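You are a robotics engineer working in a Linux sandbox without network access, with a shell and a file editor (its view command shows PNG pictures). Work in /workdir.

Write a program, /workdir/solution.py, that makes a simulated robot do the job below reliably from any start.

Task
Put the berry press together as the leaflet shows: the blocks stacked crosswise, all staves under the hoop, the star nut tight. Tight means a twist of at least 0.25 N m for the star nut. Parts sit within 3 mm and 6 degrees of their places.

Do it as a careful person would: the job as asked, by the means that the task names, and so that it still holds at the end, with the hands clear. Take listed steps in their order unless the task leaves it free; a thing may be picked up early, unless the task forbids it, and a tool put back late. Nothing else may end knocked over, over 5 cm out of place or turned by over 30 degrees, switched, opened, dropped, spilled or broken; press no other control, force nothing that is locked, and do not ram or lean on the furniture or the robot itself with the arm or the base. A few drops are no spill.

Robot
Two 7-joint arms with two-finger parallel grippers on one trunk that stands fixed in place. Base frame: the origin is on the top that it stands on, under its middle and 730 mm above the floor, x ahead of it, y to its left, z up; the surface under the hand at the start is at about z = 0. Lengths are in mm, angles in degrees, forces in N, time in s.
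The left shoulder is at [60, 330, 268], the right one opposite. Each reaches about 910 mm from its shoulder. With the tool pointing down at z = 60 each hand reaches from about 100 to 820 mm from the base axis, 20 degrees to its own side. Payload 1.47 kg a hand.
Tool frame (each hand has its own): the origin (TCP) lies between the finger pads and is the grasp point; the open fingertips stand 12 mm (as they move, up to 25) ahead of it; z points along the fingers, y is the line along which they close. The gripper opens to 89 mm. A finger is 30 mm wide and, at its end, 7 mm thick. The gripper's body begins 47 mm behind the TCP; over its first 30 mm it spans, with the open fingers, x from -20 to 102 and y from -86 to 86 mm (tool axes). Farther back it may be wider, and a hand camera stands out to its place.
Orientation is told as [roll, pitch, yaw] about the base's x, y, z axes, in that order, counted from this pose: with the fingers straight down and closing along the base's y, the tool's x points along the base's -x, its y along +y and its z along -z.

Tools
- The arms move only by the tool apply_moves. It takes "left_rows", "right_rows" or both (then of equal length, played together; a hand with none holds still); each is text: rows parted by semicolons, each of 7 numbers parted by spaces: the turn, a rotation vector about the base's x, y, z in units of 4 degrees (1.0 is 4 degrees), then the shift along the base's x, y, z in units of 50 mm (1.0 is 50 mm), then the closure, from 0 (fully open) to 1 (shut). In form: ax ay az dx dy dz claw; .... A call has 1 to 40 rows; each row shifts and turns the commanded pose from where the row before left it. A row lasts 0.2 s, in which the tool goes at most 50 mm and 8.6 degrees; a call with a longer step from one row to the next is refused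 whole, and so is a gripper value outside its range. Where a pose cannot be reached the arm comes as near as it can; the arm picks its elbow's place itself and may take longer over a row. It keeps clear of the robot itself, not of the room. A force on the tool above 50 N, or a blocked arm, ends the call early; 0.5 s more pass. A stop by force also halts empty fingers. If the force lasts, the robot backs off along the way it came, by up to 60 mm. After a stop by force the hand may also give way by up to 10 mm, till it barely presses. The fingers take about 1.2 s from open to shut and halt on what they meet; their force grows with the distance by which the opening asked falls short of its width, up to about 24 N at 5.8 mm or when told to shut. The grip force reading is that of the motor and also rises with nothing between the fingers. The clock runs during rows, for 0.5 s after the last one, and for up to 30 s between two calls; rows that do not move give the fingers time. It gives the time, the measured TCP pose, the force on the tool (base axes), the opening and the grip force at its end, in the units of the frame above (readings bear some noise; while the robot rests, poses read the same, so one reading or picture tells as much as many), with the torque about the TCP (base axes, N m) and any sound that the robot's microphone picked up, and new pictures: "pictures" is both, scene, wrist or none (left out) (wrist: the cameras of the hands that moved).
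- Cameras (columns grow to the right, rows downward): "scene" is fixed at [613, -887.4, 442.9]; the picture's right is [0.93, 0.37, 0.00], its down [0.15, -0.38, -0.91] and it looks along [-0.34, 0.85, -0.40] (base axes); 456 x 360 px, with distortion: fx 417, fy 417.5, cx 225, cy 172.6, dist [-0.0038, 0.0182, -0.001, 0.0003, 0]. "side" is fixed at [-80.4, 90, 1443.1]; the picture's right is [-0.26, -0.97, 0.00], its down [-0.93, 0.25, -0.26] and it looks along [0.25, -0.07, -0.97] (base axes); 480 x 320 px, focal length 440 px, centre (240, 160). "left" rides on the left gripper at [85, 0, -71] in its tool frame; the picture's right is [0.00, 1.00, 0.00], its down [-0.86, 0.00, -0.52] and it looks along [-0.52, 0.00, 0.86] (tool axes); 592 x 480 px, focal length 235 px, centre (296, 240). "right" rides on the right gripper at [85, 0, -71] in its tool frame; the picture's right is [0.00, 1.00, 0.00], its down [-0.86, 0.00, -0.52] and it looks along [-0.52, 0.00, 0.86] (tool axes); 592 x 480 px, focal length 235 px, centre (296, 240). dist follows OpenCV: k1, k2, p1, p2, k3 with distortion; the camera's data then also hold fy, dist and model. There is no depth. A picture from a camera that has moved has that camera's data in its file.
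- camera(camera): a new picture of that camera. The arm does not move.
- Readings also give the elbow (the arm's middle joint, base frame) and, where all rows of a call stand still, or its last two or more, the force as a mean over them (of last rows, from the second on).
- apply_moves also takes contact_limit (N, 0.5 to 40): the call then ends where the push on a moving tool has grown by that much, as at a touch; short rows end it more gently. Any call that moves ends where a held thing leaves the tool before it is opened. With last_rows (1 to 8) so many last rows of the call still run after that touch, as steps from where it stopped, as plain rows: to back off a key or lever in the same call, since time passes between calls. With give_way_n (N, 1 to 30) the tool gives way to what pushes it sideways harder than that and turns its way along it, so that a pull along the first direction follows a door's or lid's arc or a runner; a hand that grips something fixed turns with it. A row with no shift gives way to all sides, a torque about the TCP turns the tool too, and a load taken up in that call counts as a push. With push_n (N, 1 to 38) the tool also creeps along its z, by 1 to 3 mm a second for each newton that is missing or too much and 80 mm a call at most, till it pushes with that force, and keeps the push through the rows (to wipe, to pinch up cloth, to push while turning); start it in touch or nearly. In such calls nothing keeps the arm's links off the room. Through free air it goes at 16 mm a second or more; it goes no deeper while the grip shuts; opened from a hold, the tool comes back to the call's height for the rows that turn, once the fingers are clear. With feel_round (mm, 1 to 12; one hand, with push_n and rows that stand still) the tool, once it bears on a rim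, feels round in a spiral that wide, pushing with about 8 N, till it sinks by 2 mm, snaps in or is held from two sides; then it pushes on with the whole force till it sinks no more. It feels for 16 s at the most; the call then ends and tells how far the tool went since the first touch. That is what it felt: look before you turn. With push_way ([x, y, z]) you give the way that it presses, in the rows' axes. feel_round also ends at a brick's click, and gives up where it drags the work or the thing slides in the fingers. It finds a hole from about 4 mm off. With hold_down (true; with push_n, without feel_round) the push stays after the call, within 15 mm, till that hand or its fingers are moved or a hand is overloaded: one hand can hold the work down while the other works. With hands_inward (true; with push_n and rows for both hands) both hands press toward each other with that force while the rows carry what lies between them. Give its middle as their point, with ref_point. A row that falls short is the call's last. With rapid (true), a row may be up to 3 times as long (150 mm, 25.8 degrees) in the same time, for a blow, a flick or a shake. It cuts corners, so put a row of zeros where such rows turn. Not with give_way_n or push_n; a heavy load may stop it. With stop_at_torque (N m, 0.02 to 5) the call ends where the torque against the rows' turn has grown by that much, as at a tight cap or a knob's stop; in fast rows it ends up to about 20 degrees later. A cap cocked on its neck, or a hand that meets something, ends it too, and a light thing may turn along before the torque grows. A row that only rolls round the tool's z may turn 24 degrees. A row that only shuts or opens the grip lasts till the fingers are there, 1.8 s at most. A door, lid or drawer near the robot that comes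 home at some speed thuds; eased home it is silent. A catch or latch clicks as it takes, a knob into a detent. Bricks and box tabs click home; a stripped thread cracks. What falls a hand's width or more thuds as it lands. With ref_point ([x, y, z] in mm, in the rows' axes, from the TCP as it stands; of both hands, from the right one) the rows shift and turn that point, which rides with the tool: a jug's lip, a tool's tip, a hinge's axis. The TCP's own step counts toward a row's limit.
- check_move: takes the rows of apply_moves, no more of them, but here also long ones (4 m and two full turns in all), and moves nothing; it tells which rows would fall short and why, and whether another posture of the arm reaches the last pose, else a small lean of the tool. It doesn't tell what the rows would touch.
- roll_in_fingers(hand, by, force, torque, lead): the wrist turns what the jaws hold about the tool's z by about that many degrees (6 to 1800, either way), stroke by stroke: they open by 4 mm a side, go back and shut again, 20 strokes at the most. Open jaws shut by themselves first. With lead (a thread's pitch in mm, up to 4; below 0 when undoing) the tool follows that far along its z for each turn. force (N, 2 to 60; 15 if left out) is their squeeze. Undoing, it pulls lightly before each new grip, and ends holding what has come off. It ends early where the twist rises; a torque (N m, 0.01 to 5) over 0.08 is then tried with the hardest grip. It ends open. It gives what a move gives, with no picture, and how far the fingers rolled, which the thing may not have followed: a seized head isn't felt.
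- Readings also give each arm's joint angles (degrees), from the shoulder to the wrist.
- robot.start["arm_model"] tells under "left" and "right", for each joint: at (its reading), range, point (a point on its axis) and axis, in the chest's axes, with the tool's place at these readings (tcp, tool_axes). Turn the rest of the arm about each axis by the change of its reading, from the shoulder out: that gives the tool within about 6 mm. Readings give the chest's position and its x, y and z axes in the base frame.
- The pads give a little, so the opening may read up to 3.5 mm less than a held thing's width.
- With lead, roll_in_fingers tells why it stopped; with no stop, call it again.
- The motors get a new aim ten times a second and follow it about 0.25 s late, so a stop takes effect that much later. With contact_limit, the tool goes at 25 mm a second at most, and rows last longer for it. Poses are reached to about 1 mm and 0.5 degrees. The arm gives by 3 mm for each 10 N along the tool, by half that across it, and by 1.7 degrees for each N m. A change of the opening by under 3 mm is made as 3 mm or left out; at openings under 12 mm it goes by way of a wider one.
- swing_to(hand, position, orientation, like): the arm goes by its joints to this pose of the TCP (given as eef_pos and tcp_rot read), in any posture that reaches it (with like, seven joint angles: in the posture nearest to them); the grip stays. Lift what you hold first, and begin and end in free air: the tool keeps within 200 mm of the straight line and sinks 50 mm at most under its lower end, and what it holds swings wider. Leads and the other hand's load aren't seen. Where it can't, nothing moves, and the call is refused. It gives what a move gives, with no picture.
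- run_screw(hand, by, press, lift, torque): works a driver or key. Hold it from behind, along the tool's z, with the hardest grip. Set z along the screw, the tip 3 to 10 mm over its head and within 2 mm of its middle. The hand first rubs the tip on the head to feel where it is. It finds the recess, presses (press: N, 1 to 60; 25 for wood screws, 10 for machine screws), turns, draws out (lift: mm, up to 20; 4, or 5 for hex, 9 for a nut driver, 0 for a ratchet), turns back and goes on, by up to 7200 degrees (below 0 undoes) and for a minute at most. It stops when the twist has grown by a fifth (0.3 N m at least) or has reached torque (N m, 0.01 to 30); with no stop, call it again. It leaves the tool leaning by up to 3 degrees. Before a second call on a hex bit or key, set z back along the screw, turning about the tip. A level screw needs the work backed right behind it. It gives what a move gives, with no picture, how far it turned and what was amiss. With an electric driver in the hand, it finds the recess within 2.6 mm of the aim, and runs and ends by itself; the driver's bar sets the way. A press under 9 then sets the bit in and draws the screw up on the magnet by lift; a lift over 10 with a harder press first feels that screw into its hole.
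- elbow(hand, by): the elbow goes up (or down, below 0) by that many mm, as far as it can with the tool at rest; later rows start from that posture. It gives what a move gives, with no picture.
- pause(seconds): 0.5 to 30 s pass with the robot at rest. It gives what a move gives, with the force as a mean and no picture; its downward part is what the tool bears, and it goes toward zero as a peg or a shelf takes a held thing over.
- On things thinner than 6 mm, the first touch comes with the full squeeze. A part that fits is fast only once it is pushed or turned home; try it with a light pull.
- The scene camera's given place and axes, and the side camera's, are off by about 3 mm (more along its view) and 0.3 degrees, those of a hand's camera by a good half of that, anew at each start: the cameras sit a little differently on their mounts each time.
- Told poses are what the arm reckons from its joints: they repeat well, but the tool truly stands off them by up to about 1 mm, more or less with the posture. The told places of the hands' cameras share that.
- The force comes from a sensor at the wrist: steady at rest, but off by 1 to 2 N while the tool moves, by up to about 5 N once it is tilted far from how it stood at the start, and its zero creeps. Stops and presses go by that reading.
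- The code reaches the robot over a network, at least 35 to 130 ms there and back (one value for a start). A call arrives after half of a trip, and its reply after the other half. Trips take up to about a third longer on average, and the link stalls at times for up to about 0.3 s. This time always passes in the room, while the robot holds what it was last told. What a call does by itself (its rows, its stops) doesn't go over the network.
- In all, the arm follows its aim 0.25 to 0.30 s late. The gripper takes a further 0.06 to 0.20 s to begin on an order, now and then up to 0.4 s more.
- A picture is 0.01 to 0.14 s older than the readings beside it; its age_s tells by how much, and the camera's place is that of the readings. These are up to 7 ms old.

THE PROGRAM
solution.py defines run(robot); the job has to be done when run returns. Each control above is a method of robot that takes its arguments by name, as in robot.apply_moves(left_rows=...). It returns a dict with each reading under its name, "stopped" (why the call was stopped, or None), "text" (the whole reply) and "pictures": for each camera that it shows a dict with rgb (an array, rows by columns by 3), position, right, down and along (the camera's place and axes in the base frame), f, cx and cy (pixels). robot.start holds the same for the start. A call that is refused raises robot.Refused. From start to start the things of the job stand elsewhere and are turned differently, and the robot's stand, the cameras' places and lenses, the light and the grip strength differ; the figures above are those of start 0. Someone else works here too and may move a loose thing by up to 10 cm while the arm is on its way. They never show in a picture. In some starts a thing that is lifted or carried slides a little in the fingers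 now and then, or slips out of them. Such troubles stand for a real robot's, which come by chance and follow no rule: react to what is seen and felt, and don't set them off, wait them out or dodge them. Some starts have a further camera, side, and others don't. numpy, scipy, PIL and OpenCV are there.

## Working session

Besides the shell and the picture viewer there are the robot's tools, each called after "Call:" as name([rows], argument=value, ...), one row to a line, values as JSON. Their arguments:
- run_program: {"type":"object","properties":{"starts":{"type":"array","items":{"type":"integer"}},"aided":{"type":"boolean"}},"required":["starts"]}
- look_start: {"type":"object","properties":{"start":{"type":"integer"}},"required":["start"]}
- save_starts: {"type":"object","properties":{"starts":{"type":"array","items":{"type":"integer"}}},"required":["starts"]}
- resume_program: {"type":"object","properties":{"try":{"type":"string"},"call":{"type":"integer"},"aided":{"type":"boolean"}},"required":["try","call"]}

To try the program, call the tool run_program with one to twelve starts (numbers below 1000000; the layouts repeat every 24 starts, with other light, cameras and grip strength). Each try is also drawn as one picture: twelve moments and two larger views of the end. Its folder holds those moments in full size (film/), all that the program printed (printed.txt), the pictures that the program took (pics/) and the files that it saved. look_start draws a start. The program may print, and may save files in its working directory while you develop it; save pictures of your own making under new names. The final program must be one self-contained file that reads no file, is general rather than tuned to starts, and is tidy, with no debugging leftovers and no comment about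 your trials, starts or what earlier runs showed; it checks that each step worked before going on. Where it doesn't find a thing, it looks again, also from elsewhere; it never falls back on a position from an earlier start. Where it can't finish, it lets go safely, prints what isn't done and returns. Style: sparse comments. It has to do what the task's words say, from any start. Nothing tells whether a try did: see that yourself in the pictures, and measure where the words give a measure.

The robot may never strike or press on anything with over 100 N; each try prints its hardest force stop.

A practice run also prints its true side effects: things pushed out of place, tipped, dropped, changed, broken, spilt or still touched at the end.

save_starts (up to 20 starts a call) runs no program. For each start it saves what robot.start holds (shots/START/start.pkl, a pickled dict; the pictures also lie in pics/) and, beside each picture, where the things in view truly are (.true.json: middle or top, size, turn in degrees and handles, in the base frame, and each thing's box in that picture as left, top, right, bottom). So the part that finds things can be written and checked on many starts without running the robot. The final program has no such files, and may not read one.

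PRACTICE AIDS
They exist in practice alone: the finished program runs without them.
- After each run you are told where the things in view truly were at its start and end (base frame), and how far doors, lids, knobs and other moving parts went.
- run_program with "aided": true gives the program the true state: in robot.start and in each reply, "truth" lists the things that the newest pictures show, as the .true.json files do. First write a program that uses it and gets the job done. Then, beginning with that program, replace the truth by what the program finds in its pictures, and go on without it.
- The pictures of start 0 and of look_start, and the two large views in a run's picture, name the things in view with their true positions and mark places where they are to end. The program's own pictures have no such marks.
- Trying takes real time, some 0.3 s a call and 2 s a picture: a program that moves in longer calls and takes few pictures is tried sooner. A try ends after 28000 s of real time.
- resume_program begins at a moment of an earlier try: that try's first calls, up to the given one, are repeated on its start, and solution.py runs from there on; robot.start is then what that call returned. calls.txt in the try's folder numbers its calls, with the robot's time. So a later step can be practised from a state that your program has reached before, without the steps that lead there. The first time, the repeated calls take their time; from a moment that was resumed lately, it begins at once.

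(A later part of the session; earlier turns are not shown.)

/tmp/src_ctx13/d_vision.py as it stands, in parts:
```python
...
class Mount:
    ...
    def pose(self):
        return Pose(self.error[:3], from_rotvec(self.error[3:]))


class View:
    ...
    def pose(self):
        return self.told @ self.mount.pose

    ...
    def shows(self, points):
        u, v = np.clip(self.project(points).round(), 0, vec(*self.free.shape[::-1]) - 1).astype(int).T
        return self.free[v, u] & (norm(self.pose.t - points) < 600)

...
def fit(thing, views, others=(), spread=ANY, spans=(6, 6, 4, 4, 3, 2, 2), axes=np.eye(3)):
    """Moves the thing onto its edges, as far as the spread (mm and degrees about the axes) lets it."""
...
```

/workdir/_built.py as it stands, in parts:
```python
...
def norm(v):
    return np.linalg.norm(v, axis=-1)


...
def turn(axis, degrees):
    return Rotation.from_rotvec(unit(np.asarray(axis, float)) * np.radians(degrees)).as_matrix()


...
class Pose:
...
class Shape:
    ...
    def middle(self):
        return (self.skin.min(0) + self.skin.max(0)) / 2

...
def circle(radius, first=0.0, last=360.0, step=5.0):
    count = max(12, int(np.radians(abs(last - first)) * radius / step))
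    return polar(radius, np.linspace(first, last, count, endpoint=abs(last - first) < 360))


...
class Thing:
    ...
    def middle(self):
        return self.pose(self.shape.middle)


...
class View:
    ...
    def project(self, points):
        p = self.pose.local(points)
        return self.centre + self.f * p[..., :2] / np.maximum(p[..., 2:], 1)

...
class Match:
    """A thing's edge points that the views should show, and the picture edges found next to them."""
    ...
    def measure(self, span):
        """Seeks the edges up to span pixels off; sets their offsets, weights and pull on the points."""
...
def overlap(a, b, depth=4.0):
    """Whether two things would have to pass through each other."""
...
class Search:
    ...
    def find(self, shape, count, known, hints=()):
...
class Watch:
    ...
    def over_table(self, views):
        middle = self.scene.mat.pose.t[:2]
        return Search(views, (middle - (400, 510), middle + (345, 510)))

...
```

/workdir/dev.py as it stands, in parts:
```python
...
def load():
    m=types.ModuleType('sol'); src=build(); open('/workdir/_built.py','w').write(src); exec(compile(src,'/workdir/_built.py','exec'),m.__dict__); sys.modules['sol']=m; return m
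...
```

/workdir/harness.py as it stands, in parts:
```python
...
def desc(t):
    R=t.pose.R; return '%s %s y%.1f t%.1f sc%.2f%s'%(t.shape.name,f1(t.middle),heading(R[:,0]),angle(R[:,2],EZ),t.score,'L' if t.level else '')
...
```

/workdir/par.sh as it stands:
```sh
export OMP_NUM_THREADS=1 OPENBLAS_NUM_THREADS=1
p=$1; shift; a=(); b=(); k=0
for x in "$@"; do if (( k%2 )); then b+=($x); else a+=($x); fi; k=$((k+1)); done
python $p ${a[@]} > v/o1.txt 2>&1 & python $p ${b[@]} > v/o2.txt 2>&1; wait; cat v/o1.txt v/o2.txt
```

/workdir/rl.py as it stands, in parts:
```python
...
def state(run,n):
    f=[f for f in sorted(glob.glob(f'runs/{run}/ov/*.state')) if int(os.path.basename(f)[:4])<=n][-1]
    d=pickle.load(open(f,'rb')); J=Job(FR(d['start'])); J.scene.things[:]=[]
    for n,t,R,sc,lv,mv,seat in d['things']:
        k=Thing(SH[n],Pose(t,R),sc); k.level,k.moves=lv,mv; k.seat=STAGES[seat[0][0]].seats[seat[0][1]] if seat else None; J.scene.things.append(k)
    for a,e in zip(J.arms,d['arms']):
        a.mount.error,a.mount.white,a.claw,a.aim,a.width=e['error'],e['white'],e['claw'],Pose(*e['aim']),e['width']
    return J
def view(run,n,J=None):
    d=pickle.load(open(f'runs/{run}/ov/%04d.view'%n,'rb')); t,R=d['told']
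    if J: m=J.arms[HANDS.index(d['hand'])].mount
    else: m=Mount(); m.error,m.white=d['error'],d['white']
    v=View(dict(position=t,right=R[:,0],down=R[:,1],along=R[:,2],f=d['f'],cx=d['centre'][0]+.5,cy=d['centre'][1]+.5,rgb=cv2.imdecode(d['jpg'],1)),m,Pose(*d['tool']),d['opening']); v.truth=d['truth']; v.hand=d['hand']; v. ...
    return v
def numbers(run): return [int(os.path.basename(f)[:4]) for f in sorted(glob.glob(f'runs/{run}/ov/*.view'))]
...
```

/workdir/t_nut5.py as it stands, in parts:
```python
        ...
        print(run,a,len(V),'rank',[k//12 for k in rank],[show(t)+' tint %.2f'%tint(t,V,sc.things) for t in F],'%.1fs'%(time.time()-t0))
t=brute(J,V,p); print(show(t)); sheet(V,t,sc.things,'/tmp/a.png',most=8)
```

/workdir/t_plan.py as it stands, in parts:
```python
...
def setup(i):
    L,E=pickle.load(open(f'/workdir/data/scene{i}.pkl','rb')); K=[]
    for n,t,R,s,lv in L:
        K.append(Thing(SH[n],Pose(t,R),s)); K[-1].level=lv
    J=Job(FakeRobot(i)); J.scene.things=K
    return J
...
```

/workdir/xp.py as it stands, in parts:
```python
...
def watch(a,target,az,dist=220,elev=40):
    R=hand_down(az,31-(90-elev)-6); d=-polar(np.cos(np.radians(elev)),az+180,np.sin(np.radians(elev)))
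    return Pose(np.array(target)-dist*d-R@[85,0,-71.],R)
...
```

```bash
cd /workdir && cat > /tmp/t154.py <<'E'
import sys; sys.path.insert(0,'/workdir')
from rl import *
run='055_start154'
J=state(run,1268); sc=J.scene
for t in sc.things:
    if not t.seat: print(desc(t))
real=Thing(STAVE,Pose((511,-145,6),turn(EZ,-60)@turn(EX,90)))
ns=numbers(run)
for a,b in ((155,213),(1071,1128),(1144,1210),(1071,1268)):
    views=[view(run,n,J) for n in ns if a<n<=b]
    for yaw in (0,90):
        th=Thing(STAVE,Pose((511,-145,6),turn(EZ,-60+yaw)@turn(EX,90))); fit(th,views,sc.things)
        print(a,b,len(views),'real fit',desc(th),[o.shape.name for o in sc.things if overlap(th,o)],[o.shape.name for o in sc.things if overlap(th,o,6)])
    S=J.watch.over_table(views)
    seeds=sorted(S.seeds(STAVE),key=lambda t:-t.score)
    n=0
    for k,s in enumerate(seeds):
        if norm(s.middle-real.middle)<30 and n<4: n+=1; print('   seed',k,desc(s),[o.shape.name for o in sc.things if overlap(s,o,6)])
    print('   found',[desc(t) for t in S.find(STAVE,1,sc.things)])
views=[view(run,n,J) for n in ns if 1071<n<=1268]
views=sorted((v for v in views if v.shows(real.middle[None])[0]),key=lambda v:norm(v.pose.t-real.middle))[:4]
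ims=[cv2.imdecode(pickle.load(open(f'runs/{run}/ov/%04d.view'%v.n,'rb'))['jpg'],1)[...,::-1] for v in views]
cv2.imwrite('/tmp/a.png',np.concatenate([np.concatenate(ims[:2],1),np.concatenate(ims[2:],1)],0))
E
python3 /tmp/t154.py; cat src/d_vision.py
```

```text
stand       [0. 0. 0.] yaw    0.0 tilt   0.0 sc 0.00
base        [289.5 -25.    8. ] yaw    0.1 tilt   0.0 sc 0.70
leaflet     [624.   19.4 135.8] yaw  -93.8 tilt  60.3 sc 0.69
mat         [294.5 -24.7  -0.1] yaw    0.1 tilt   0.0 sc 0.79
rack        [419.1 243.3  17.7] yaw   90.0 tilt   0.0 sc 0.86
rack        [ 419.8 -292.5   17.7] yaw   90.0 tilt   0.0 sc 0.88
hoop        [ 294.9 -349.7    7.9] yaw   -0.0 tilt   0.0 sc 0.91
star nut    [ 251.7 -180.7    8.3] yaw   23.2 tilt   0.0 sc 0.65
155 213 18 real fit stave       [ 510.7 -144.6    5.3] yaw  -60.3 tilt  90.2 sc 0.74 ['leaflet'] ['leaflet']
155 213 18 real fit stave       [ 511.  -145.7    4.8] yaw   33.7 tilt  95.4 sc 0.10 ['leaflet'] ['leaflet']
   seed 3 stave       [ 508.8 -146.6    5. ] yaw  -60.3 tilt  90.3 sc 0.71 ['leaflet']
   seed 4 stave       [ 509.6 -143.6    3.9] yaw  119.7 tilt  89.7 sc 0.71 ['leaflet']
   seed 6 stave       [ 508.6 -147.4    2.5] yaw  -60.3 tilt  89.8 sc 0.69 ['leaflet']
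   seed 7 stave       [ 506.9 -145.1    5.4] yaw  120.5 tilt  92.0 sc 0.68 ['leaflet']
   found ['stave       [ 532.6 -363.     4. ] yaw   74.1 tilt  89.9 sc 0.76']
1071 1128 17 real fit stave       [ 510.7 -144.5    4.9] yaw  -60.3 tilt  90.0 sc 0.77 ['leaflet'] ['leaflet']
1071 1128 17 real fit stave       [ 509.8 -145.9    4.7] yaw   32.9 tilt  96.1 sc 0.10 ['leaflet'] []
   seed 0 stave       [ 509.5 -145.7    4.4] yaw  -60.1 tilt  89.7 sc 0.74 ['leaflet']
   seed 1 stave       [ 509.4 -144.3    4.2] yaw  120.2 tilt  90.4 sc 0.72 ['leaflet']
   seed 2 stave       [ 511.4 -143.4    3.6] yaw  120.2 tilt  90.6 sc 0.72 ['leaflet']
   seed 3 stave       [ 513.5 -145.5    4.6] yaw  119.9 tilt  88.6 sc 0.67 ['leaflet']
   found []
1144 1210 21 real fit stave       [ 510.1 -145.3    5.5] yaw  -60.2 tilt  89.9 sc 0.80 ['leaflet'] ['leaflet']
1144 1210 21 real fit stave       [ 510.4 -145.2    7.4] yaw   32.2 tilt  90.8 sc 0.10 ['leaflet'] ['leaflet']
   seed 0 stave       [ 509.4 -147.1    3.4] yaw  -60.4 tilt  90.0 sc 0.71 ['leaflet']
   seed 1 stave       [ 509.5 -143.9    4.1] yaw  120.2 tilt  90.1 sc 0.70 ['leaflet']
   seed 5 stave       [ 512.1 -142.6    5.6] yaw  118.2 tilt  91.9 sc 0.68 ['leaflet']
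   seed 9 stave       [ 507.4 -148.2    5.6] yaw  -60.3 tilt  90.2 sc 0.66 ['leaflet']
   found []
1071 1268 63 real fit stave       [ 510.4 -144.7    5.2] yaw  -60.3 tilt  89.8 sc 0.76 ['leaflet'] ['leaflet']
1071 1268 63 real fit stave       [ 510.2 -146.     7.1] yaw   32.1 tilt  92.4 sc 0.10 ['leaflet'] ['leaflet']
   seed 0 stave       [ 511.3 -145.9    5.9] yaw  119.9 tilt  89.9 sc 0.72 ['leaflet']
   seed 1 stave       [ 508.7 -145.5    3.7] yaw  -59.1 tilt  88.9 sc 0.72 ['leaflet']
   seed 2 stave       [ 510.3 -143.4    4.3] yaw  119.8 tilt  90.2 sc 0.72 ['leaflet']
   seed 8 stave       [ 511.  -142.7    6.4] yaw  121.0 tilt  87.5 sc 0.69 ['leaflet']
   found []
# ---------------------------------------------------------------- vision

BINS = 12
NOISE = 4.0


class Mount:
    """How a hand camera sits, against the place that is told for it."""

    SPREAD = vec(1.5, 1.5, 2.5, 0.2, 0.2, 0.2)

    def __init__(self):
        self.error, self.white = np.zeros(6), np.ones(3)

    @property
    def pose(self):
        return Pose(self.error[:3], from_rotvec(self.error[3:]))


class View:
    def __init__(self, picture, mount, tool, opening):
        self.told = Pose(picture['position'], np.c_[picture['right'], picture['down'], picture['along']])
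        self.f, self.centre = picture['f'], vec(picture['cx'], picture['cy']) - 0.5
        self.mount, self.tool = mount, tool
        self.rgb = np.ascontiguousarray(picture['rgb'])
        self.free = np.pad(np.ones(np.subtract(self.rgb.shape[:2], 10), bool), 5)
        self.mask(*tool(hand_corners(opening)[:10]))

    @property
    def pose(self):
        return self.told @ self.mount.pose

    def project(self, points):
        p = self.pose.local(points)
        return self.centre + self.f * p[..., :2] / np.maximum(p[..., 2:], 1)

    def shows(self, points):
        u, v = np.clip(self.project(points).round(), 0, vec(*self.free.shape[::-1]) - 1).astype(int).T
        return self.free[v, u] & (norm(self.pose.t - points) < 600)

    def colours(self, points):
        u, v = self.project(points).round().astype(int).T
        return self.image[v, u].astype(float)

    def rays(self, pixels):
        return np.c_[(pixels - self.centre) / self.f, np.ones(len(pixels))] @ self.pose.R.T

    def mask(self, *bodies):
        """Leaves out what these convex bodies hide."""
        covered = np.zeros(self.free.shape, np.uint8)
        for points in bodies:
            cv2.fillConvexPoly(covered, cv2.convexHull(self.project(points).round().astype(np.int32)), 1)
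        self.free &= cv2.dilate(covered, np.ones((5, 5), np.uint8)) == 0

    def image(self):
        return cv2.GaussianBlur(self.rgb, (7, 7), 0.6)

    def edges(self):
        """For each direction, how much an edge is at or near each pixel, at half the picture's size."""
        image = cv2.GaussianBlur(self.rgb.astype(np.float32), (0, 0), 0.82)
        gx, gy = (cv2.Scharr(image, cv2.CV_32F, k, 1 - k, scale=1 / 32) for k in (1, 0))
        products = gx * gx, gy * gy, gx * gy
        xx, yy, xy = (cv2.GaussianBlur(v[..., 0] + v[..., 1] + v[..., 2], (0, 0), 0.6) for v in products)
        across, power = np.arctan2(2 * xy, xx - yy) / 2, np.hypot(2 * xy, xx - yy)
        v, u = np.indices(power.shape, np.float32)
        du, dv = np.cos(across), np.sin(across)
        ridge = power / (power + NOISE ** 2)
        for side in (-1, 1):
            ridge *= power >= cv2.remap(power, u + side * du, v + side * dv, cv2.INTER_LINEAR)
        ridge, across = (255 * ridge).astype(np.uint8), (np.degrees(across) % 180).astype(np.uint8)
        maps = []
        for k in range(BINS):
            agreement = 255 * np.sin(np.radians(np.arange(256) + 0.5) - k * np.pi / BINS) ** 16
            thin = cv2.multiply(ridge, cv2.LUT(across, agreement.astype(np.uint8)), scale=1 / 255)
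            for share in (0.95, 0.7, 0.5):
                thin = np.maximum(thin, cv2.convertScaleAbs(cv2.dilate(thin, np.ones((3, 3), np.uint8)), alpha=share))
            maps.append(cv2.resize(thin, None, fx=0.5, fy=0.5, interpolation=cv2.INTER_AREA))
        return np.array(maps)

    def segments(self):
        """Straight edges, each as the rays through its two ends."""
        found = [cv2.createLineSegmentDetector(quant=1.2).detect(self.rgb[..., k].copy())[0] for k in (0, 1)]
        ends = np.concatenate([f.reshape(-1, 2, 2) for f in found if f is not None] + [np.empty((0, 2, 2))])
        u, v = ends.mean(1).astype(int).T
        ends = ends[(norm(ends[:, 0] - ends[:, 1]) > 18) & self.free[v, u]]
        twin = np.triu(np.abs(ends[:, None] - ends).max((2, 3)) < 2.5, 1).any(0)
        return self.rays(ends[~twin].reshape(-1, 2)).reshape(-1, 2, 3)


def support(views, points, tangents, faces=None, smooth=None):
    """Edge evidence for these edge elements, summed over the views, and the number of views that show each."""
    total, seen = np.zeros((2, len(points)), np.float32)
    points, tangents = points.astype(np.float32), tangents.astype(np.float32)
    for view in views:
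        camera = view.pose
        R, ray = camera.R.astype(np.float32), points - camera.t.astype(np.float32)
        x, y, z = (ray @ R).T
        z = np.maximum(z, 1)
        u, v = x / z * view.f + np.float32(view.centre[0] + 0.5), y / z * view.f + np.float32(view.centre[1] + 0.5)
        rows, columns = view.free.shape
        i = np.flatnonzero((u > 0) & (u < columns) & (v > 0) & (v < rows) & (z < 520))
        i = i[view.free[v[i].astype(int), u[i].astype(int)]]
        if faces is not None:
            first, second = np.einsum('nkj,nj->kn', faces[i], ray[i]) < 0
            i = i[np.where(smooth[i], first ^ second, first | second)]
        a, b, c = (tangents[i] @ R).T
        direction = np.arctan2(b - y[i] / z[i] * c, a - x[i] / z[i] * c)
        bins = np.rint(direction * (BINS / np.pi)).astype(int) % BINS
        total[i] += view.edges[bins, v[i].astype(int) // 2, u[i].astype(int) // 2]
        seen[i] += 1
    return total / 255, seen


def rough_scores(views, shape, t, R, stride=1):
    pick = slice(None, None, stride)
    scores = []
    for k in range(0, len(t), 2000):
        back = R[k:k + 2000].transpose(0, 2, 1).astype(np.float32)
        points, tangents = shape.points[pick] @ back + t[k:k + 2000, None], shape.tangents[pick] @ back
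        faces = shape.faces[pick].reshape(-1, 3).astype(np.float32) @ back
        smooth = np.tile(shape.smooth[pick], len(back))
        total, seen = support(views, points.reshape(-1, 3), tangents.reshape(-1, 3), faces.reshape(-1, 2, 3), smooth)
        size = points.shape[1]
        scores.append(total.reshape(-1, size).sum(1) / (seen.reshape(-1, size).sum(1) + size / 4))
    return np.concatenate(scores) if scores else np.empty(0)


def hidden(eyes, points, things):
    """Which of the points the things hide from the eye that goes with each."""
    result = np.zeros(len(points), bool)
    for thing in things:
        start, way = thing.pose.local(points), (eyes - points) @ thing.pose.R
        way = np.where(np.abs(way) < 1e-6, 1e-6, way)
        for middle, half in thing.shape.solids:
            a, b = (middle - half - start) / way, (middle + half - start) / way
            near, far = np.minimum(a, b).max(1), np.maximum(a, b).min(1)
            result |= (near < far) & (far > 0.01) & (near < 1)
    return result


def around(thing, others):
    return [o for o in others if o is not thing and norm(o.pose.t - thing.pose.t) < 220 + o.shape.radius]


class Match:
    """A thing's edge points that the views should show, and the picture edges found next to them."""

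    def __init__(self, thing, views, others=()):
        self.thing, self.views = thing, views
        shape, pose = thing.shape, thing.pose
        points, faces = pose(shape.points), shape.faces @ pose.R.T
        self.cameras = [view.pose for view in views]
        chosen = [np.empty((0, 2), int)]
        for k, (view, camera) in enumerate(zip(views, self.cameras)):
            facing = np.einsum('nkj,nj->nk', faces, unit(camera.t - points))
            ok = view.shows(points) & np.where(shape.smooth, facing.prod(1) < 0, facing.max(1) > 0.05)
            ok &= np.abs(np.sum(unit(camera.t - points) * (shape.tangents @ pose.R.T), 1)) < 0.96
            chosen.append(np.c_[np.full(ok.sum(), k), np.flatnonzero(ok)])
        self.view, self.index = np.concatenate(chosen).T
        eyes = np.reshape([camera.t for camera in self.cameras], (-1, 3))
        clear = ~hidden(eyes[self.view], points[self.index], around(thing, others) + [thing] * (shape is NUT))
        self.view, self.index = self.view[clear], self.index[clear]

    def measure(self, span):
        """Seeks the edges up to span pixels off; sets their offsets, weights and pull on the points."""
        shape, pose = self.thing.shape, self.thing.pose
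        R = np.array([camera.R for camera in self.cameras])[self.view]
        f = vec(*(view.f for view in self.views))[self.view, None]
        self.points = pose(shape.points[self.index])
        self.local = p = np.einsum('nj,njk->nk', self.points - np.array([c.t for c in self.cameras])[self.view], R)
        t = np.einsum('nj,njk->nk', shape.tangents[self.index] @ pose.R.T, R)
        xy = p[:, :2] / p[:, 2:]
        along = unit(t[:, :2] - xy * t[:, 2:])
        across = along[:, ::-1] * (-1, 1)
        self.local_pull = np.c_[across, -np.sum(across * xy, 1)] * f / p[:, 2:]
        self.pull = np.einsum('njk,nk->nj', R, self.local_pull)
        steps = np.arange(-int(2 * span) - 4, int(2 * span) + 5) / 2
        spots = f * xy + np.array([view.centre for view in self.views])[self.view]
        grid = spots[:, None, None] + vec(-1.5, 0, 1.5)[:, None, None] * along[:, None, None]
        grid = (grid + steps[:, None] * across[:, None, None]).astype(np.float32)
        patch = np.empty((len(p), 3, len(steps), 3), np.float32)
        for k in np.unique(self.view):
            mine = self.view == k
            strip = cv2.remap(self.views[k].image, grid[mine].reshape(mine.sum(), -1, 2), None, cv2.INTER_LINEAR)
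            patch[mine] = strip.reshape(mine.sum(), 3, -1, 3)
        profile = patch.mean(1)
        slope = np.sum(((profile[:, 3:] - profile[:, :-3]) / 1.5) ** 2, 2)
        drift = np.sum(((patch[:, 2] - patch[:, 0]) / 3) ** 2, 2)[:, 2:-3]
        before, peak, after = slope[:, :-2], slope[:, 1:-1], slope[:, 2:]
        offsets = steps[2:-3] + 0.25 + 0.25 * np.clip((after - before) / (2 * peak - before - after + 1e-6), -1, 1)
        quality = peak / (peak + 4 * drift + NOISE ** 2) * ((peak >= before) & (peak > after))
        liking = quality * (peak + 1) ** 0.1 / (1 + (offsets / (0.6 * span)) ** 2)
        best = np.arange(len(p)), liking.argmax(1)
        self.offset, self.quality = offsets[best], quality[best]
        self.weight = self.quality / (1 + (self.offset / (0.4 * span)) ** 2) ** (1 if span > 2.5 else 2)
        self.closeness = (quality / (1 + (offsets / 1.1) ** 4)).max(1)
        return self

    def jacobian(self):
        return np.c_[self.pull, np.radians(np.cross(self.points - self.thing.pose.t, self.pull))]

    @property
    def score(self):
        return self.closeness.sum() / (len(self.closeness) + 15)

    def score_across(self, axis):
        """The score of those edges that a shift across this axis would move."""
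        weights = 1 - (unit(self.pull) @ axis) ** 2
        return weights @ self.closeness / (weights.sum() + 1)

    @property
    def coverage(self):
        return len(self.index) / np.sum(~self.thing.shape.smooth)


ANY = vec(20, 20, 20, 20, 20, 20)
LEVEL = vec(20, 20, 5, 0.01, 0.01, 20)
SLIDING = vec(3, 3, 0.01, 0.01, 0.01, 1)
EDGE_SPREAD = 1.0


def fit(thing, views, others=(), spread=ANY, spans=(6, 6, 4, 4, 3, 2, 2), axes=np.eye(3)):
    """Moves the thing onto its edges, as far as the spread (mm and degrees about the axes) lets it."""
    origin, frame = thing.pose, np.kron(np.eye(2), axes)
    prior = frame @ np.diag(spread ** -2.0) @ frame.T
    for k, span in enumerate(spans):
        if k % 3 == 0:
            match = Match(thing, views, others)
        if len(match.index) < 10:
            break
        J, weight = match.measure(span).jacobian(), match.weight / EDGE_SPREAD ** 2
        moved = np.r_[thing.pose.t - origin.t, rotvec(thing.pose.R @ origin.R.T)]
        step = np.linalg.solve(J.T * weight @ J + prior + 0.02 * np.eye(6), J.T * weight @ match.offset - prior @ moved)
        thing.pose = Pose(thing.pose.t + step[:3], from_rotvec(step[3:]) @ thing.pose.R)
    return rate(thing, views, others)


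def rate(thing, views, others=()):
    match = Match(thing, views, others)
    thing.score = match.measure(2).score * tint(thing, views, others) if len(match.index) else 0.0
    return match


def tint(thing, views, others):
    """How well the thing's inside has its colour in the pictures."""
    if thing.shape.colour is None:
        return 1.0
    points, eyes, places, colours = thing.pose(thing.shape.core[::7]), [], [], []
    for view in views:
        shown = points[view.shows(points)]
        eyes.append(np.broadcast_to(view.pose.t, shown.shape))
        places.append(shown)
        colours.append(view.colours(shown) / view.mount.white)
    open_to_view = ~hidden(np.concatenate(eyes), np.concatenate(places), around(thing, others))
    return min(1.0, thing.shape.colour(*np.concatenate(colours)[open_to_view].T))


def calibrate(things, views, others, spreads):
    """Fits the things and the cameras' mounts together."""
    mounts = list({id(view.mount): view.mount for view in views}.values())
    owner = np.array([mounts.index(view.mount) for view in views])
    prior = np.concatenate([Mount.SPREAD] * len(mounts) + spreads) ** -2.0
    for span in (5, 4, 3, 3, 2, 2, 2):
        H, g = np.diag(prior), np.zeros(len(prior))
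        g[:6 * len(mounts)] = -prior[:6 * len(mounts)] * np.concatenate([m.error for m in mounts])
        for k, thing in enumerate(things, len(mounts)):
            match = Match(thing, views, others)
            if not len(match.index):
                continue
            J = np.zeros((len(match.index), len(prior)))
            J[:, 6 * k:6 * k + 6] = match.measure(span).jacobian()
            camera = -np.c_[match.local_pull, np.radians(np.cross(match.local, match.local_pull))]
            for m in range(len(mounts)):
                J[:, 6 * m:6 * m + 6] = camera * (owner[match.view] == m)[:, None]
            H += J.T * match.weight @ J
            g += J.T * match.weight @ match.offset
        steps = np.linalg.solve(H, g).reshape(-1, 6)
        for mount, step in zip(mounts, steps):
            mount.error += step
        for thing, step in zip(things, steps[len(mounts):]):
            thing.pose = Pose(thing.pose.t + step[:3], from_rotvec(step[3:]) @ thing.pose.R)


def balance(views, mat):
    """Takes the grey mat as each camera's white."""
    points = mat.pose(vec(*itertools.product(range(-140, 141, 20), range(-400, 401, 20), [MAT])))
    for mount in {view.mount for view in views}:
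        colours = np.vstack([view.colours(points[view.shows(points)]) for view in views if view.mount is mount]) + 1
        shares = colours / colours.mean(1, keepdims=True)
        mount.white = np.median(shares[np.ptp(shares, axis=1) < 0.35], 0)
```

View /tmp/a.png

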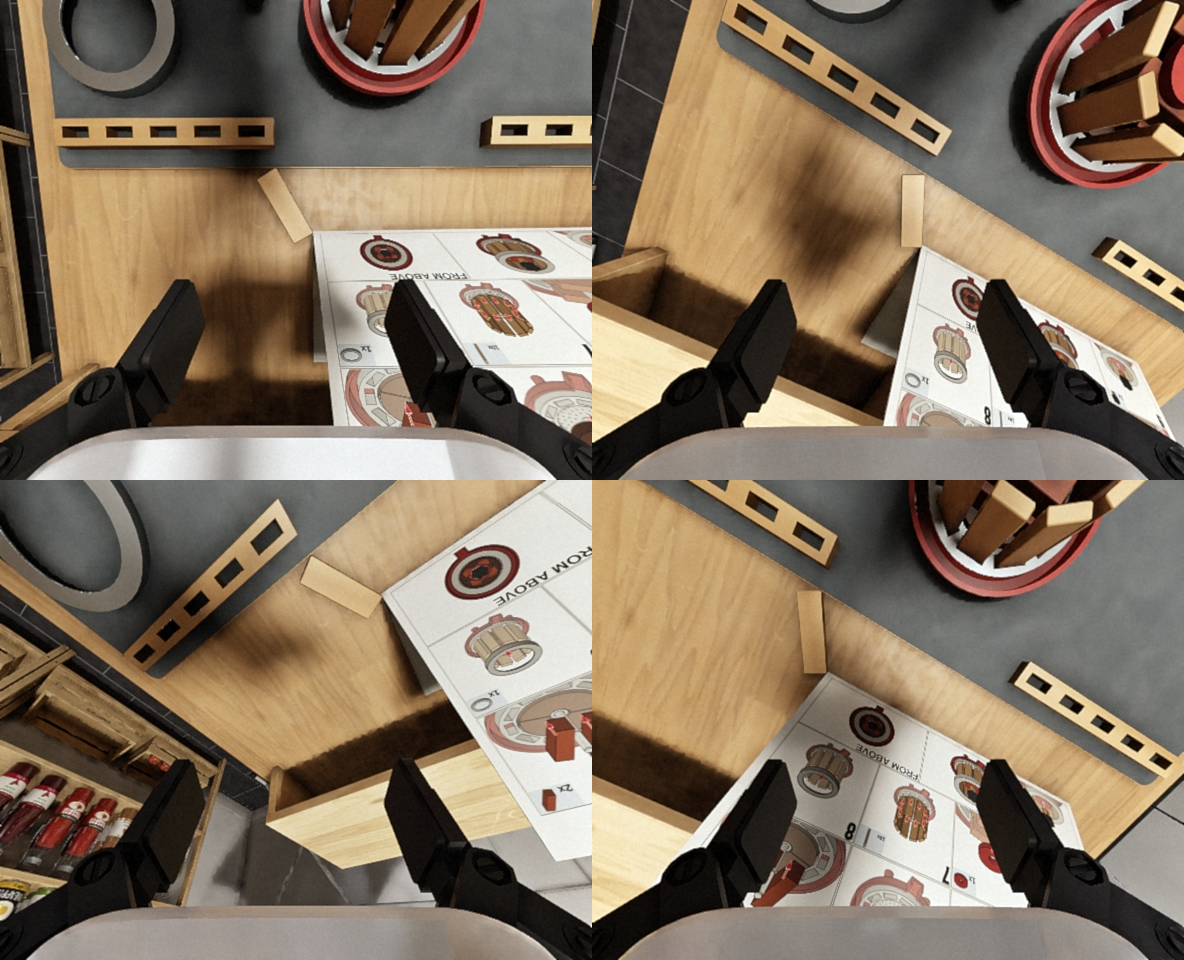

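```bash
cd /workdir && cat > /tmp/t154b.py <<'E'
import sys; sys.path.insert(0,'/workdir')
from rl import *
run='055_start154'
J=state(run,1268); sc=J.scene; b=sc.all(BOARD)[0]
ns=numbers(run)
views=[view(run,n,J) for n in ns if n<=104]
sel=sorted(views,key=lambda v:-v.shows(b.pose(BOARD.points)).sum())[:6]
ims=[]
for v in sel:
    im=v.rgb[...,::-1].copy()
    for p in v.project(b.pose(BOARD.points)): cv2.circle(im,tuple(int(x) for x in p),1,(0,255,0),-1)
    ims.append(im)
cv2.imwrite('/tmp/a.png',np.concatenate([np.concatenate(ims[k:k+2],1) for k in (0,2,4)],0))
for d in range(-100,101,10):
    t=Thing(BOARD,b.pose@Pose(d*EX)); fit(t,views,spans=(6,4,3,2,2)); print(d,desc(t))
E
python3 /tmp/t154b.py; for r in runs/05[0-5]_start*; do f=$(ls $r/ov/*.state 2>/dev/null | head -1); [ -n "$f" ] && python3 - $f <<'E'
import pickle,sys,numpy as np
d=pickle.load(open(sys.argv[1],'rb')); n=int(sys.argv[1].split('start')[1].split('/')[0])
for nm,t,R,sc,*_ in d['things']:
    if nm=='leaflet': print(n%24,n,np.round(t),round(float(np.degrees(np.arctan2(R[1,0],R[0,0]))),1),round(float(sc),2))
E
done | sort -n | column -c 200
```

```text
-100 leaflet     [631.6 120.2 135.4] yaw  -93.9 tilt  60.0 sc 0.54
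-90 leaflet     [631.6 109.6 134.9] yaw  -93.9 tilt  59.7 sc 0.55
-80 leaflet     [628.5  98.8 136.3] yaw  -93.9 tilt  60.7 sc 0.58
-70 leaflet     [628.8  89.4 135.7] yaw  -93.9 tilt  60.3 sc 0.57
-60 leaflet     [627.7  79.6 136. ] yaw  -93.9 tilt  60.5 sc 0.62
-50 leaflet     [627.8  70.8 135.6] yaw  -93.8 tilt  60.2 sc 0.62
-40 leaflet     [627.2  59.5 135.5] yaw  -93.9 tilt  60.1 sc 0.62
-30 leaflet     [623.8  49.1 137. ] yaw  -93.9 tilt  61.3 sc 0.61
-20 leaflet     [627.   37.1 134.7] yaw  -93.9 tilt  59.6 sc 0.62
-10 leaflet     [626.6  29.6 134.6] yaw  -93.9 tilt  59.5 sc 0.66
0 leaflet     [624.   19.5 135.8] yaw  -93.8 tilt  60.3 sc 0.75
10 leaflet     [623.3  10.1 135.8] yaw  -93.9 tilt  60.4 sc 0.65
20 leaflet     [622.5   0.  135.8] yaw  -93.9 tilt  60.4 sc 0.58
30 leaflet     [622.1 -10.9 135.6] yaw  -93.9 tilt  60.3 sc 0.55
40 leaflet     [621.9 -20.  135.3] yaw  -94.0 tilt  60.1 sc 0.55
50 leaflet     [620.9 -30.  135.5] yaw  -93.8 tilt  60.3 sc 0.53
60 leaflet     [620.7 -40.3 135.2] yaw  -93.9 tilt  60.0 sc 0.54
70 leaflet     [617.3 -51.  136.8] yaw  -93.8 tilt  61.2 sc 0.52
80 leaflet     [619.6 -60.8 135. ] yaw  -93.8 tilt  59.9 sc 0.52
90 leaflet     [618.7 -71.4 135.1] yaw  -93.9 tilt  60.0 sc 0.51
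100 leaflet     [616.6 -81.7 135.8] yaw  -93.8 tilt  60.6 sc 0.49bash: column: command not found
```

View /tmp/a.png

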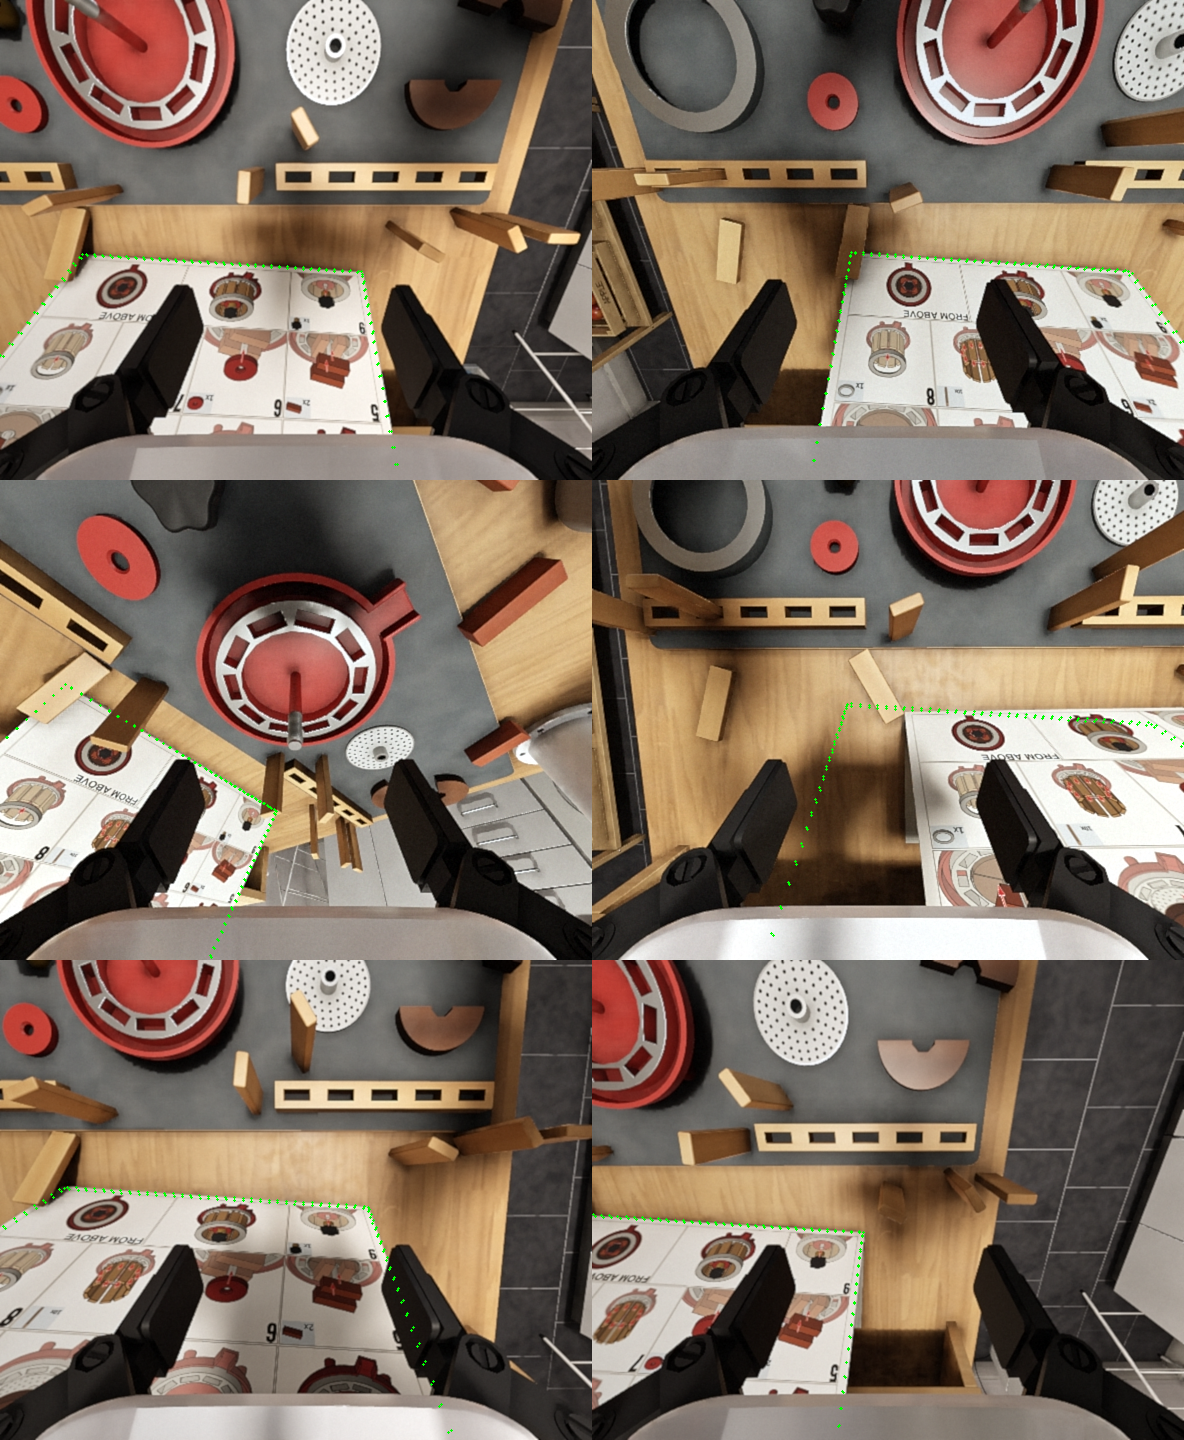

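```bash
cd /workdir; cat > t_board.py <<'E'
from rl import *
import sys
def groups(b,views,others):
    m=Match(b,views,others)
    if not len(m.index): return [(0,0)]*4
    m.measure(4); p=BOARD.points[m.index]/BOARD.half
    side=np.where(np.abs(p[:,0])>0.995,(p[:,0]>0)*1,2+(p[:,1]>0))
    return [((side==k).sum(),m.closeness[side==k].mean() if (side==k).any() else 0) for k in range(4)]
if __name__=='__main__':
  for run in sys.argv[1:]:
    fs=sorted(glob.glob(f'runs/{run}/ov/*.state'))
    if not fs: continue
    n0=int(os.path.basename(fs[0])[:4]); J=state(run,n0); b=J.scene.all(BOARD)
    if not b: print(run,'no board'); continue
    b=b[0]; out=[]
    for n in numbers(run):
        if n>n0 and n%2: continue
        v=view(run,n,J); t=Thing(BOARD,b.pose); 
        if v.shows(b.pose(BOARD.points)).sum()<20: continue
        fit(t,[v],J.scene.things,NUDGED,(3,2,2)); g=groups(t,[v],J.scene.things)
        s=[c for k,c in g[:3] if k>=12]
        if s: out.append((n,min(s)))
    out=np.array(out); e=out[out[:,0]<=n0,1]; l=out[out[:,0]>n0,1]
    print(run,desc(b)[12:],'early n%d min %.2f low %d | late n%d med %.2f p10 %.2f low %d'%(len(e),e.min(),(e<0.25).sum(),len(l),np.median(l),np.percentile(l,10),(l<0.25).sum()),flush=True)
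E
./par.sh t_board.py $(cd runs; ls -d 05[245]_start*) 2>&1 | sort | cut -c1-200
```

```text
052_start101 [ 659.2 -128.2  136.3] yaw  -94.2 tilt  60.1 sc 0.82 early n24 min 0.53 low 0 | late n37 med 0.98 p10 0.54 low 1
052_start102 [675.9  47.5 136. ] yaw -100.2 tilt  60.1 sc 0.80 early n23 min 0.51 low 0 | late n26 med 0.98 p10 0.54 low 0
052_start103 [ 668.5 -111.1  135.7] yaw  -87.0 tilt  60.4 sc 0.80 early n24 min 0.57 low 0 | late n58 med 0.94 p10 0.69 low 0
052_start104 [672.3 -28.  136.5] yaw  -90.9 tilt  60.4 sc 0.86 early n24 min 0.51 low 0 | late n38 med 0.98 p10 0.66 low 0
052_start105 [588.2  12.6 135.5] yaw  -88.4 tilt  60.1 sc 0.78 early n23 min 0.49 low 0 | late n54 med 0.89 p10 0.45 low 1
052_start106 [624.5  20.  136.1] yaw  -93.9 tilt  60.4 sc 0.77 early n23 min 0.48 low 0 | late n36 med 0.97 p10 0.56 low 0
052_start107 [666.2 -95.7 136.2] yaw  -82.7 tilt  59.8 sc 0.81 early n24 min 0.48 low 0 | late n29 med 0.97 p10 0.70 low 0
052_start108 [670.7 -75.7 136.5] yaw  -99.3 tilt  60.4 sc 0.83 early n23 min 0.48 low 0 | late n42 med 0.96 p10 0.58 low 0
052_start109 [ 653.1 -115.7  135.4] yaw  -97.7 tilt  60.1 sc 0.83 early n24 min 0.45 low 0 | late n122 med 0.97 p10 0.59 low 0
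052_start110 [667.1 -77.6 136.1] yaw  -84.1 tilt  60.4 sc 0.79 early n24 min 0.56 low 0 | late n35 med 0.97 p10 0.92 low 0
052_start111 [640.9 -17.7 135.7] yaw  -87.0 tilt  60.1 sc 0.77 early n24 min 0.52 low 0 | late n84 med 0.96 p10 0.57 low 0
052_start112 [664.4 -36.5 135.7] yaw  -90.5 tilt  60.5 sc 0.82 early n23 min 0.58 low 0 | late n183 med 0.98 p10 0.60 low 0
054_start113 [662.7 -11.2 135.9] yaw  -88.0 tilt  60.2 sc 0.73 early n22 min 0.54 low 0 | late n21 med 0.96 p10 0.90 low 0
054_start115 [660.8  59.2 135.8] yaw  -87.8 tilt  60.2 sc 0.80 early n23 min 0.56 low 0 | late n40 med 0.94 p10 0.60 low 0
054_start117 [666.    2.6 134.2] yaw  -89.0 tilt  60.3 sc 0.89 early n24 min 0.50 low 0 | late n33 med 0.98 p10 0.90 low 0
054_start118 [657.7 -68.2 136.3] yaw  -85.3 tilt  60.1 sc 0.76 early n24 min 0.43 low 0 | late n45 med 0.96 p10 0.71 low 0
054_start119 [615.5  98.  135.4] yaw  -85.1 tilt  60.3 sc 0.81 early n24 min 0.49 low 0 | late n32 med 0.96 p10 0.54 low 0
054_start124 [639.5 -38.8 136.6] yaw  -88.1 tilt  60.6 sc 0.78 early n24 min 0.45 low 0 | late n25 med 0.97 p10 0.51 low 0
054_start125 [ 658.4 -129.1  135.7] yaw  -94.2 tilt  60.7 sc 0.81 early n23 min 0.50 low 0 | late n24 med 0.97 p10 0.49 low 1
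054_start126 [674.9  47.5 136.6] yaw -100.3 tilt  60.4 sc 0.81 early n24 min 0.40 low 0 | late n87 med 0.98 p10 0.53 low 0
054_start127 [ 668.4 -110.3  135.5] yaw  -87.1 tilt  60.2 sc 0.77 early n24 min 0.50 low 0 | late n31 med 0.96 p10 0.84 low 0
054_start129 [588.   14.  135.8] yaw  -88.4 tilt  60.3 sc 0.72 early n24 min 0.46 low 0 | late n69 med 0.94 p10 0.54 low 0
054_start130 [624.8  18.9 135.7] yaw  -94.0 tilt  60.2 sc 0.79 early n23 min 0.47 low 0 | late n68 med 0.97 p10 0.51 low 0
054_start133 [ 652.6 -116.9  135.2] yaw  -97.7 tilt  60.1 sc 0.88 early n24 min 0.55 low 0 | late n36 med 0.96 p10 0.28 low 3
055_start114 [ 656.  -118.3  136.2] yaw  -94.5 tilt  60.2 sc 0.80 early n22 min 0.55 low 0 | late n50 med 0.93 p10 0.55 low 1
055_start116 [655.4 -46.2 136.3] yaw  -90.2 tilt  60.2 sc 0.83 early n23 min 0.49 low 0 | late n27 med 0.98 p10 0.84 low 0
055_start150 [676.9  47.3 136.1] yaw -100.2 tilt  59.8 sc 0.81 early n23 min 0.52 low 0 | late n23 med 0.98 p10 0.62 low 0
055_start153 [588.7  14.  135.5] yaw  -88.4 tilt  60.4 sc 0.77 early n24 min 0.51 low 0 | late n43 med 0.95 p10 0.53 low 1
055_start154 [624.   19.4 135.8] yaw  -93.8 tilt  60.3 sc 0.69 early n24 min 0.35 low 0 | late n247 med 0.25 p10 0.11 low 126
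055_start159 [640.5 -17.4 135.2] yaw  -87.0 tilt  60.3 sc 0.75 early n24 min 0.52 low 0 | late n44 med 0.94 p10 0.53 low 0
055_start160 [664.6 -35.3 136.5] yaw  -90.3 tilt  60.3 sc 0.80 early n24 min 0.33 low 0 | late n42 med 0.97 p10 0.55 low 0
055_start161 [664.1 -11.5 136. ] yaw  -88.0 tilt  59.6 sc 0.72 early n22 min 0.45 low 0 | late n14 med 0.96 p10 0.90 low 0
055_start163 [659.7  58.3 136.4] yaw  -87.8 tilt  60.5 sc 0.82 early n24 min 0.50 low 0 | late n36 med 0.94 p10 0.62 low 0
055_start167 [616.   98.3 135.8] yaw  -85.2 tilt  60.3 sc 0.81 early n23 min 0.52 low 0 | late n27 med 0.97 p10 0.57 low 0
055_start177 [587.9  13.7 135.1] yaw  -88.4 tilt  60.4 sc 0.77 early n24 min 0.45 low 0 | late n40 med 0.94 p10 0.66 low 0
055_start178 [625.2  19.9 135.7] yaw  -94.0 tilt  60.1 sc 0.78 early n24 min 0.38 low 0 | late n45 med 0.97 p10 0.61 low 0
```

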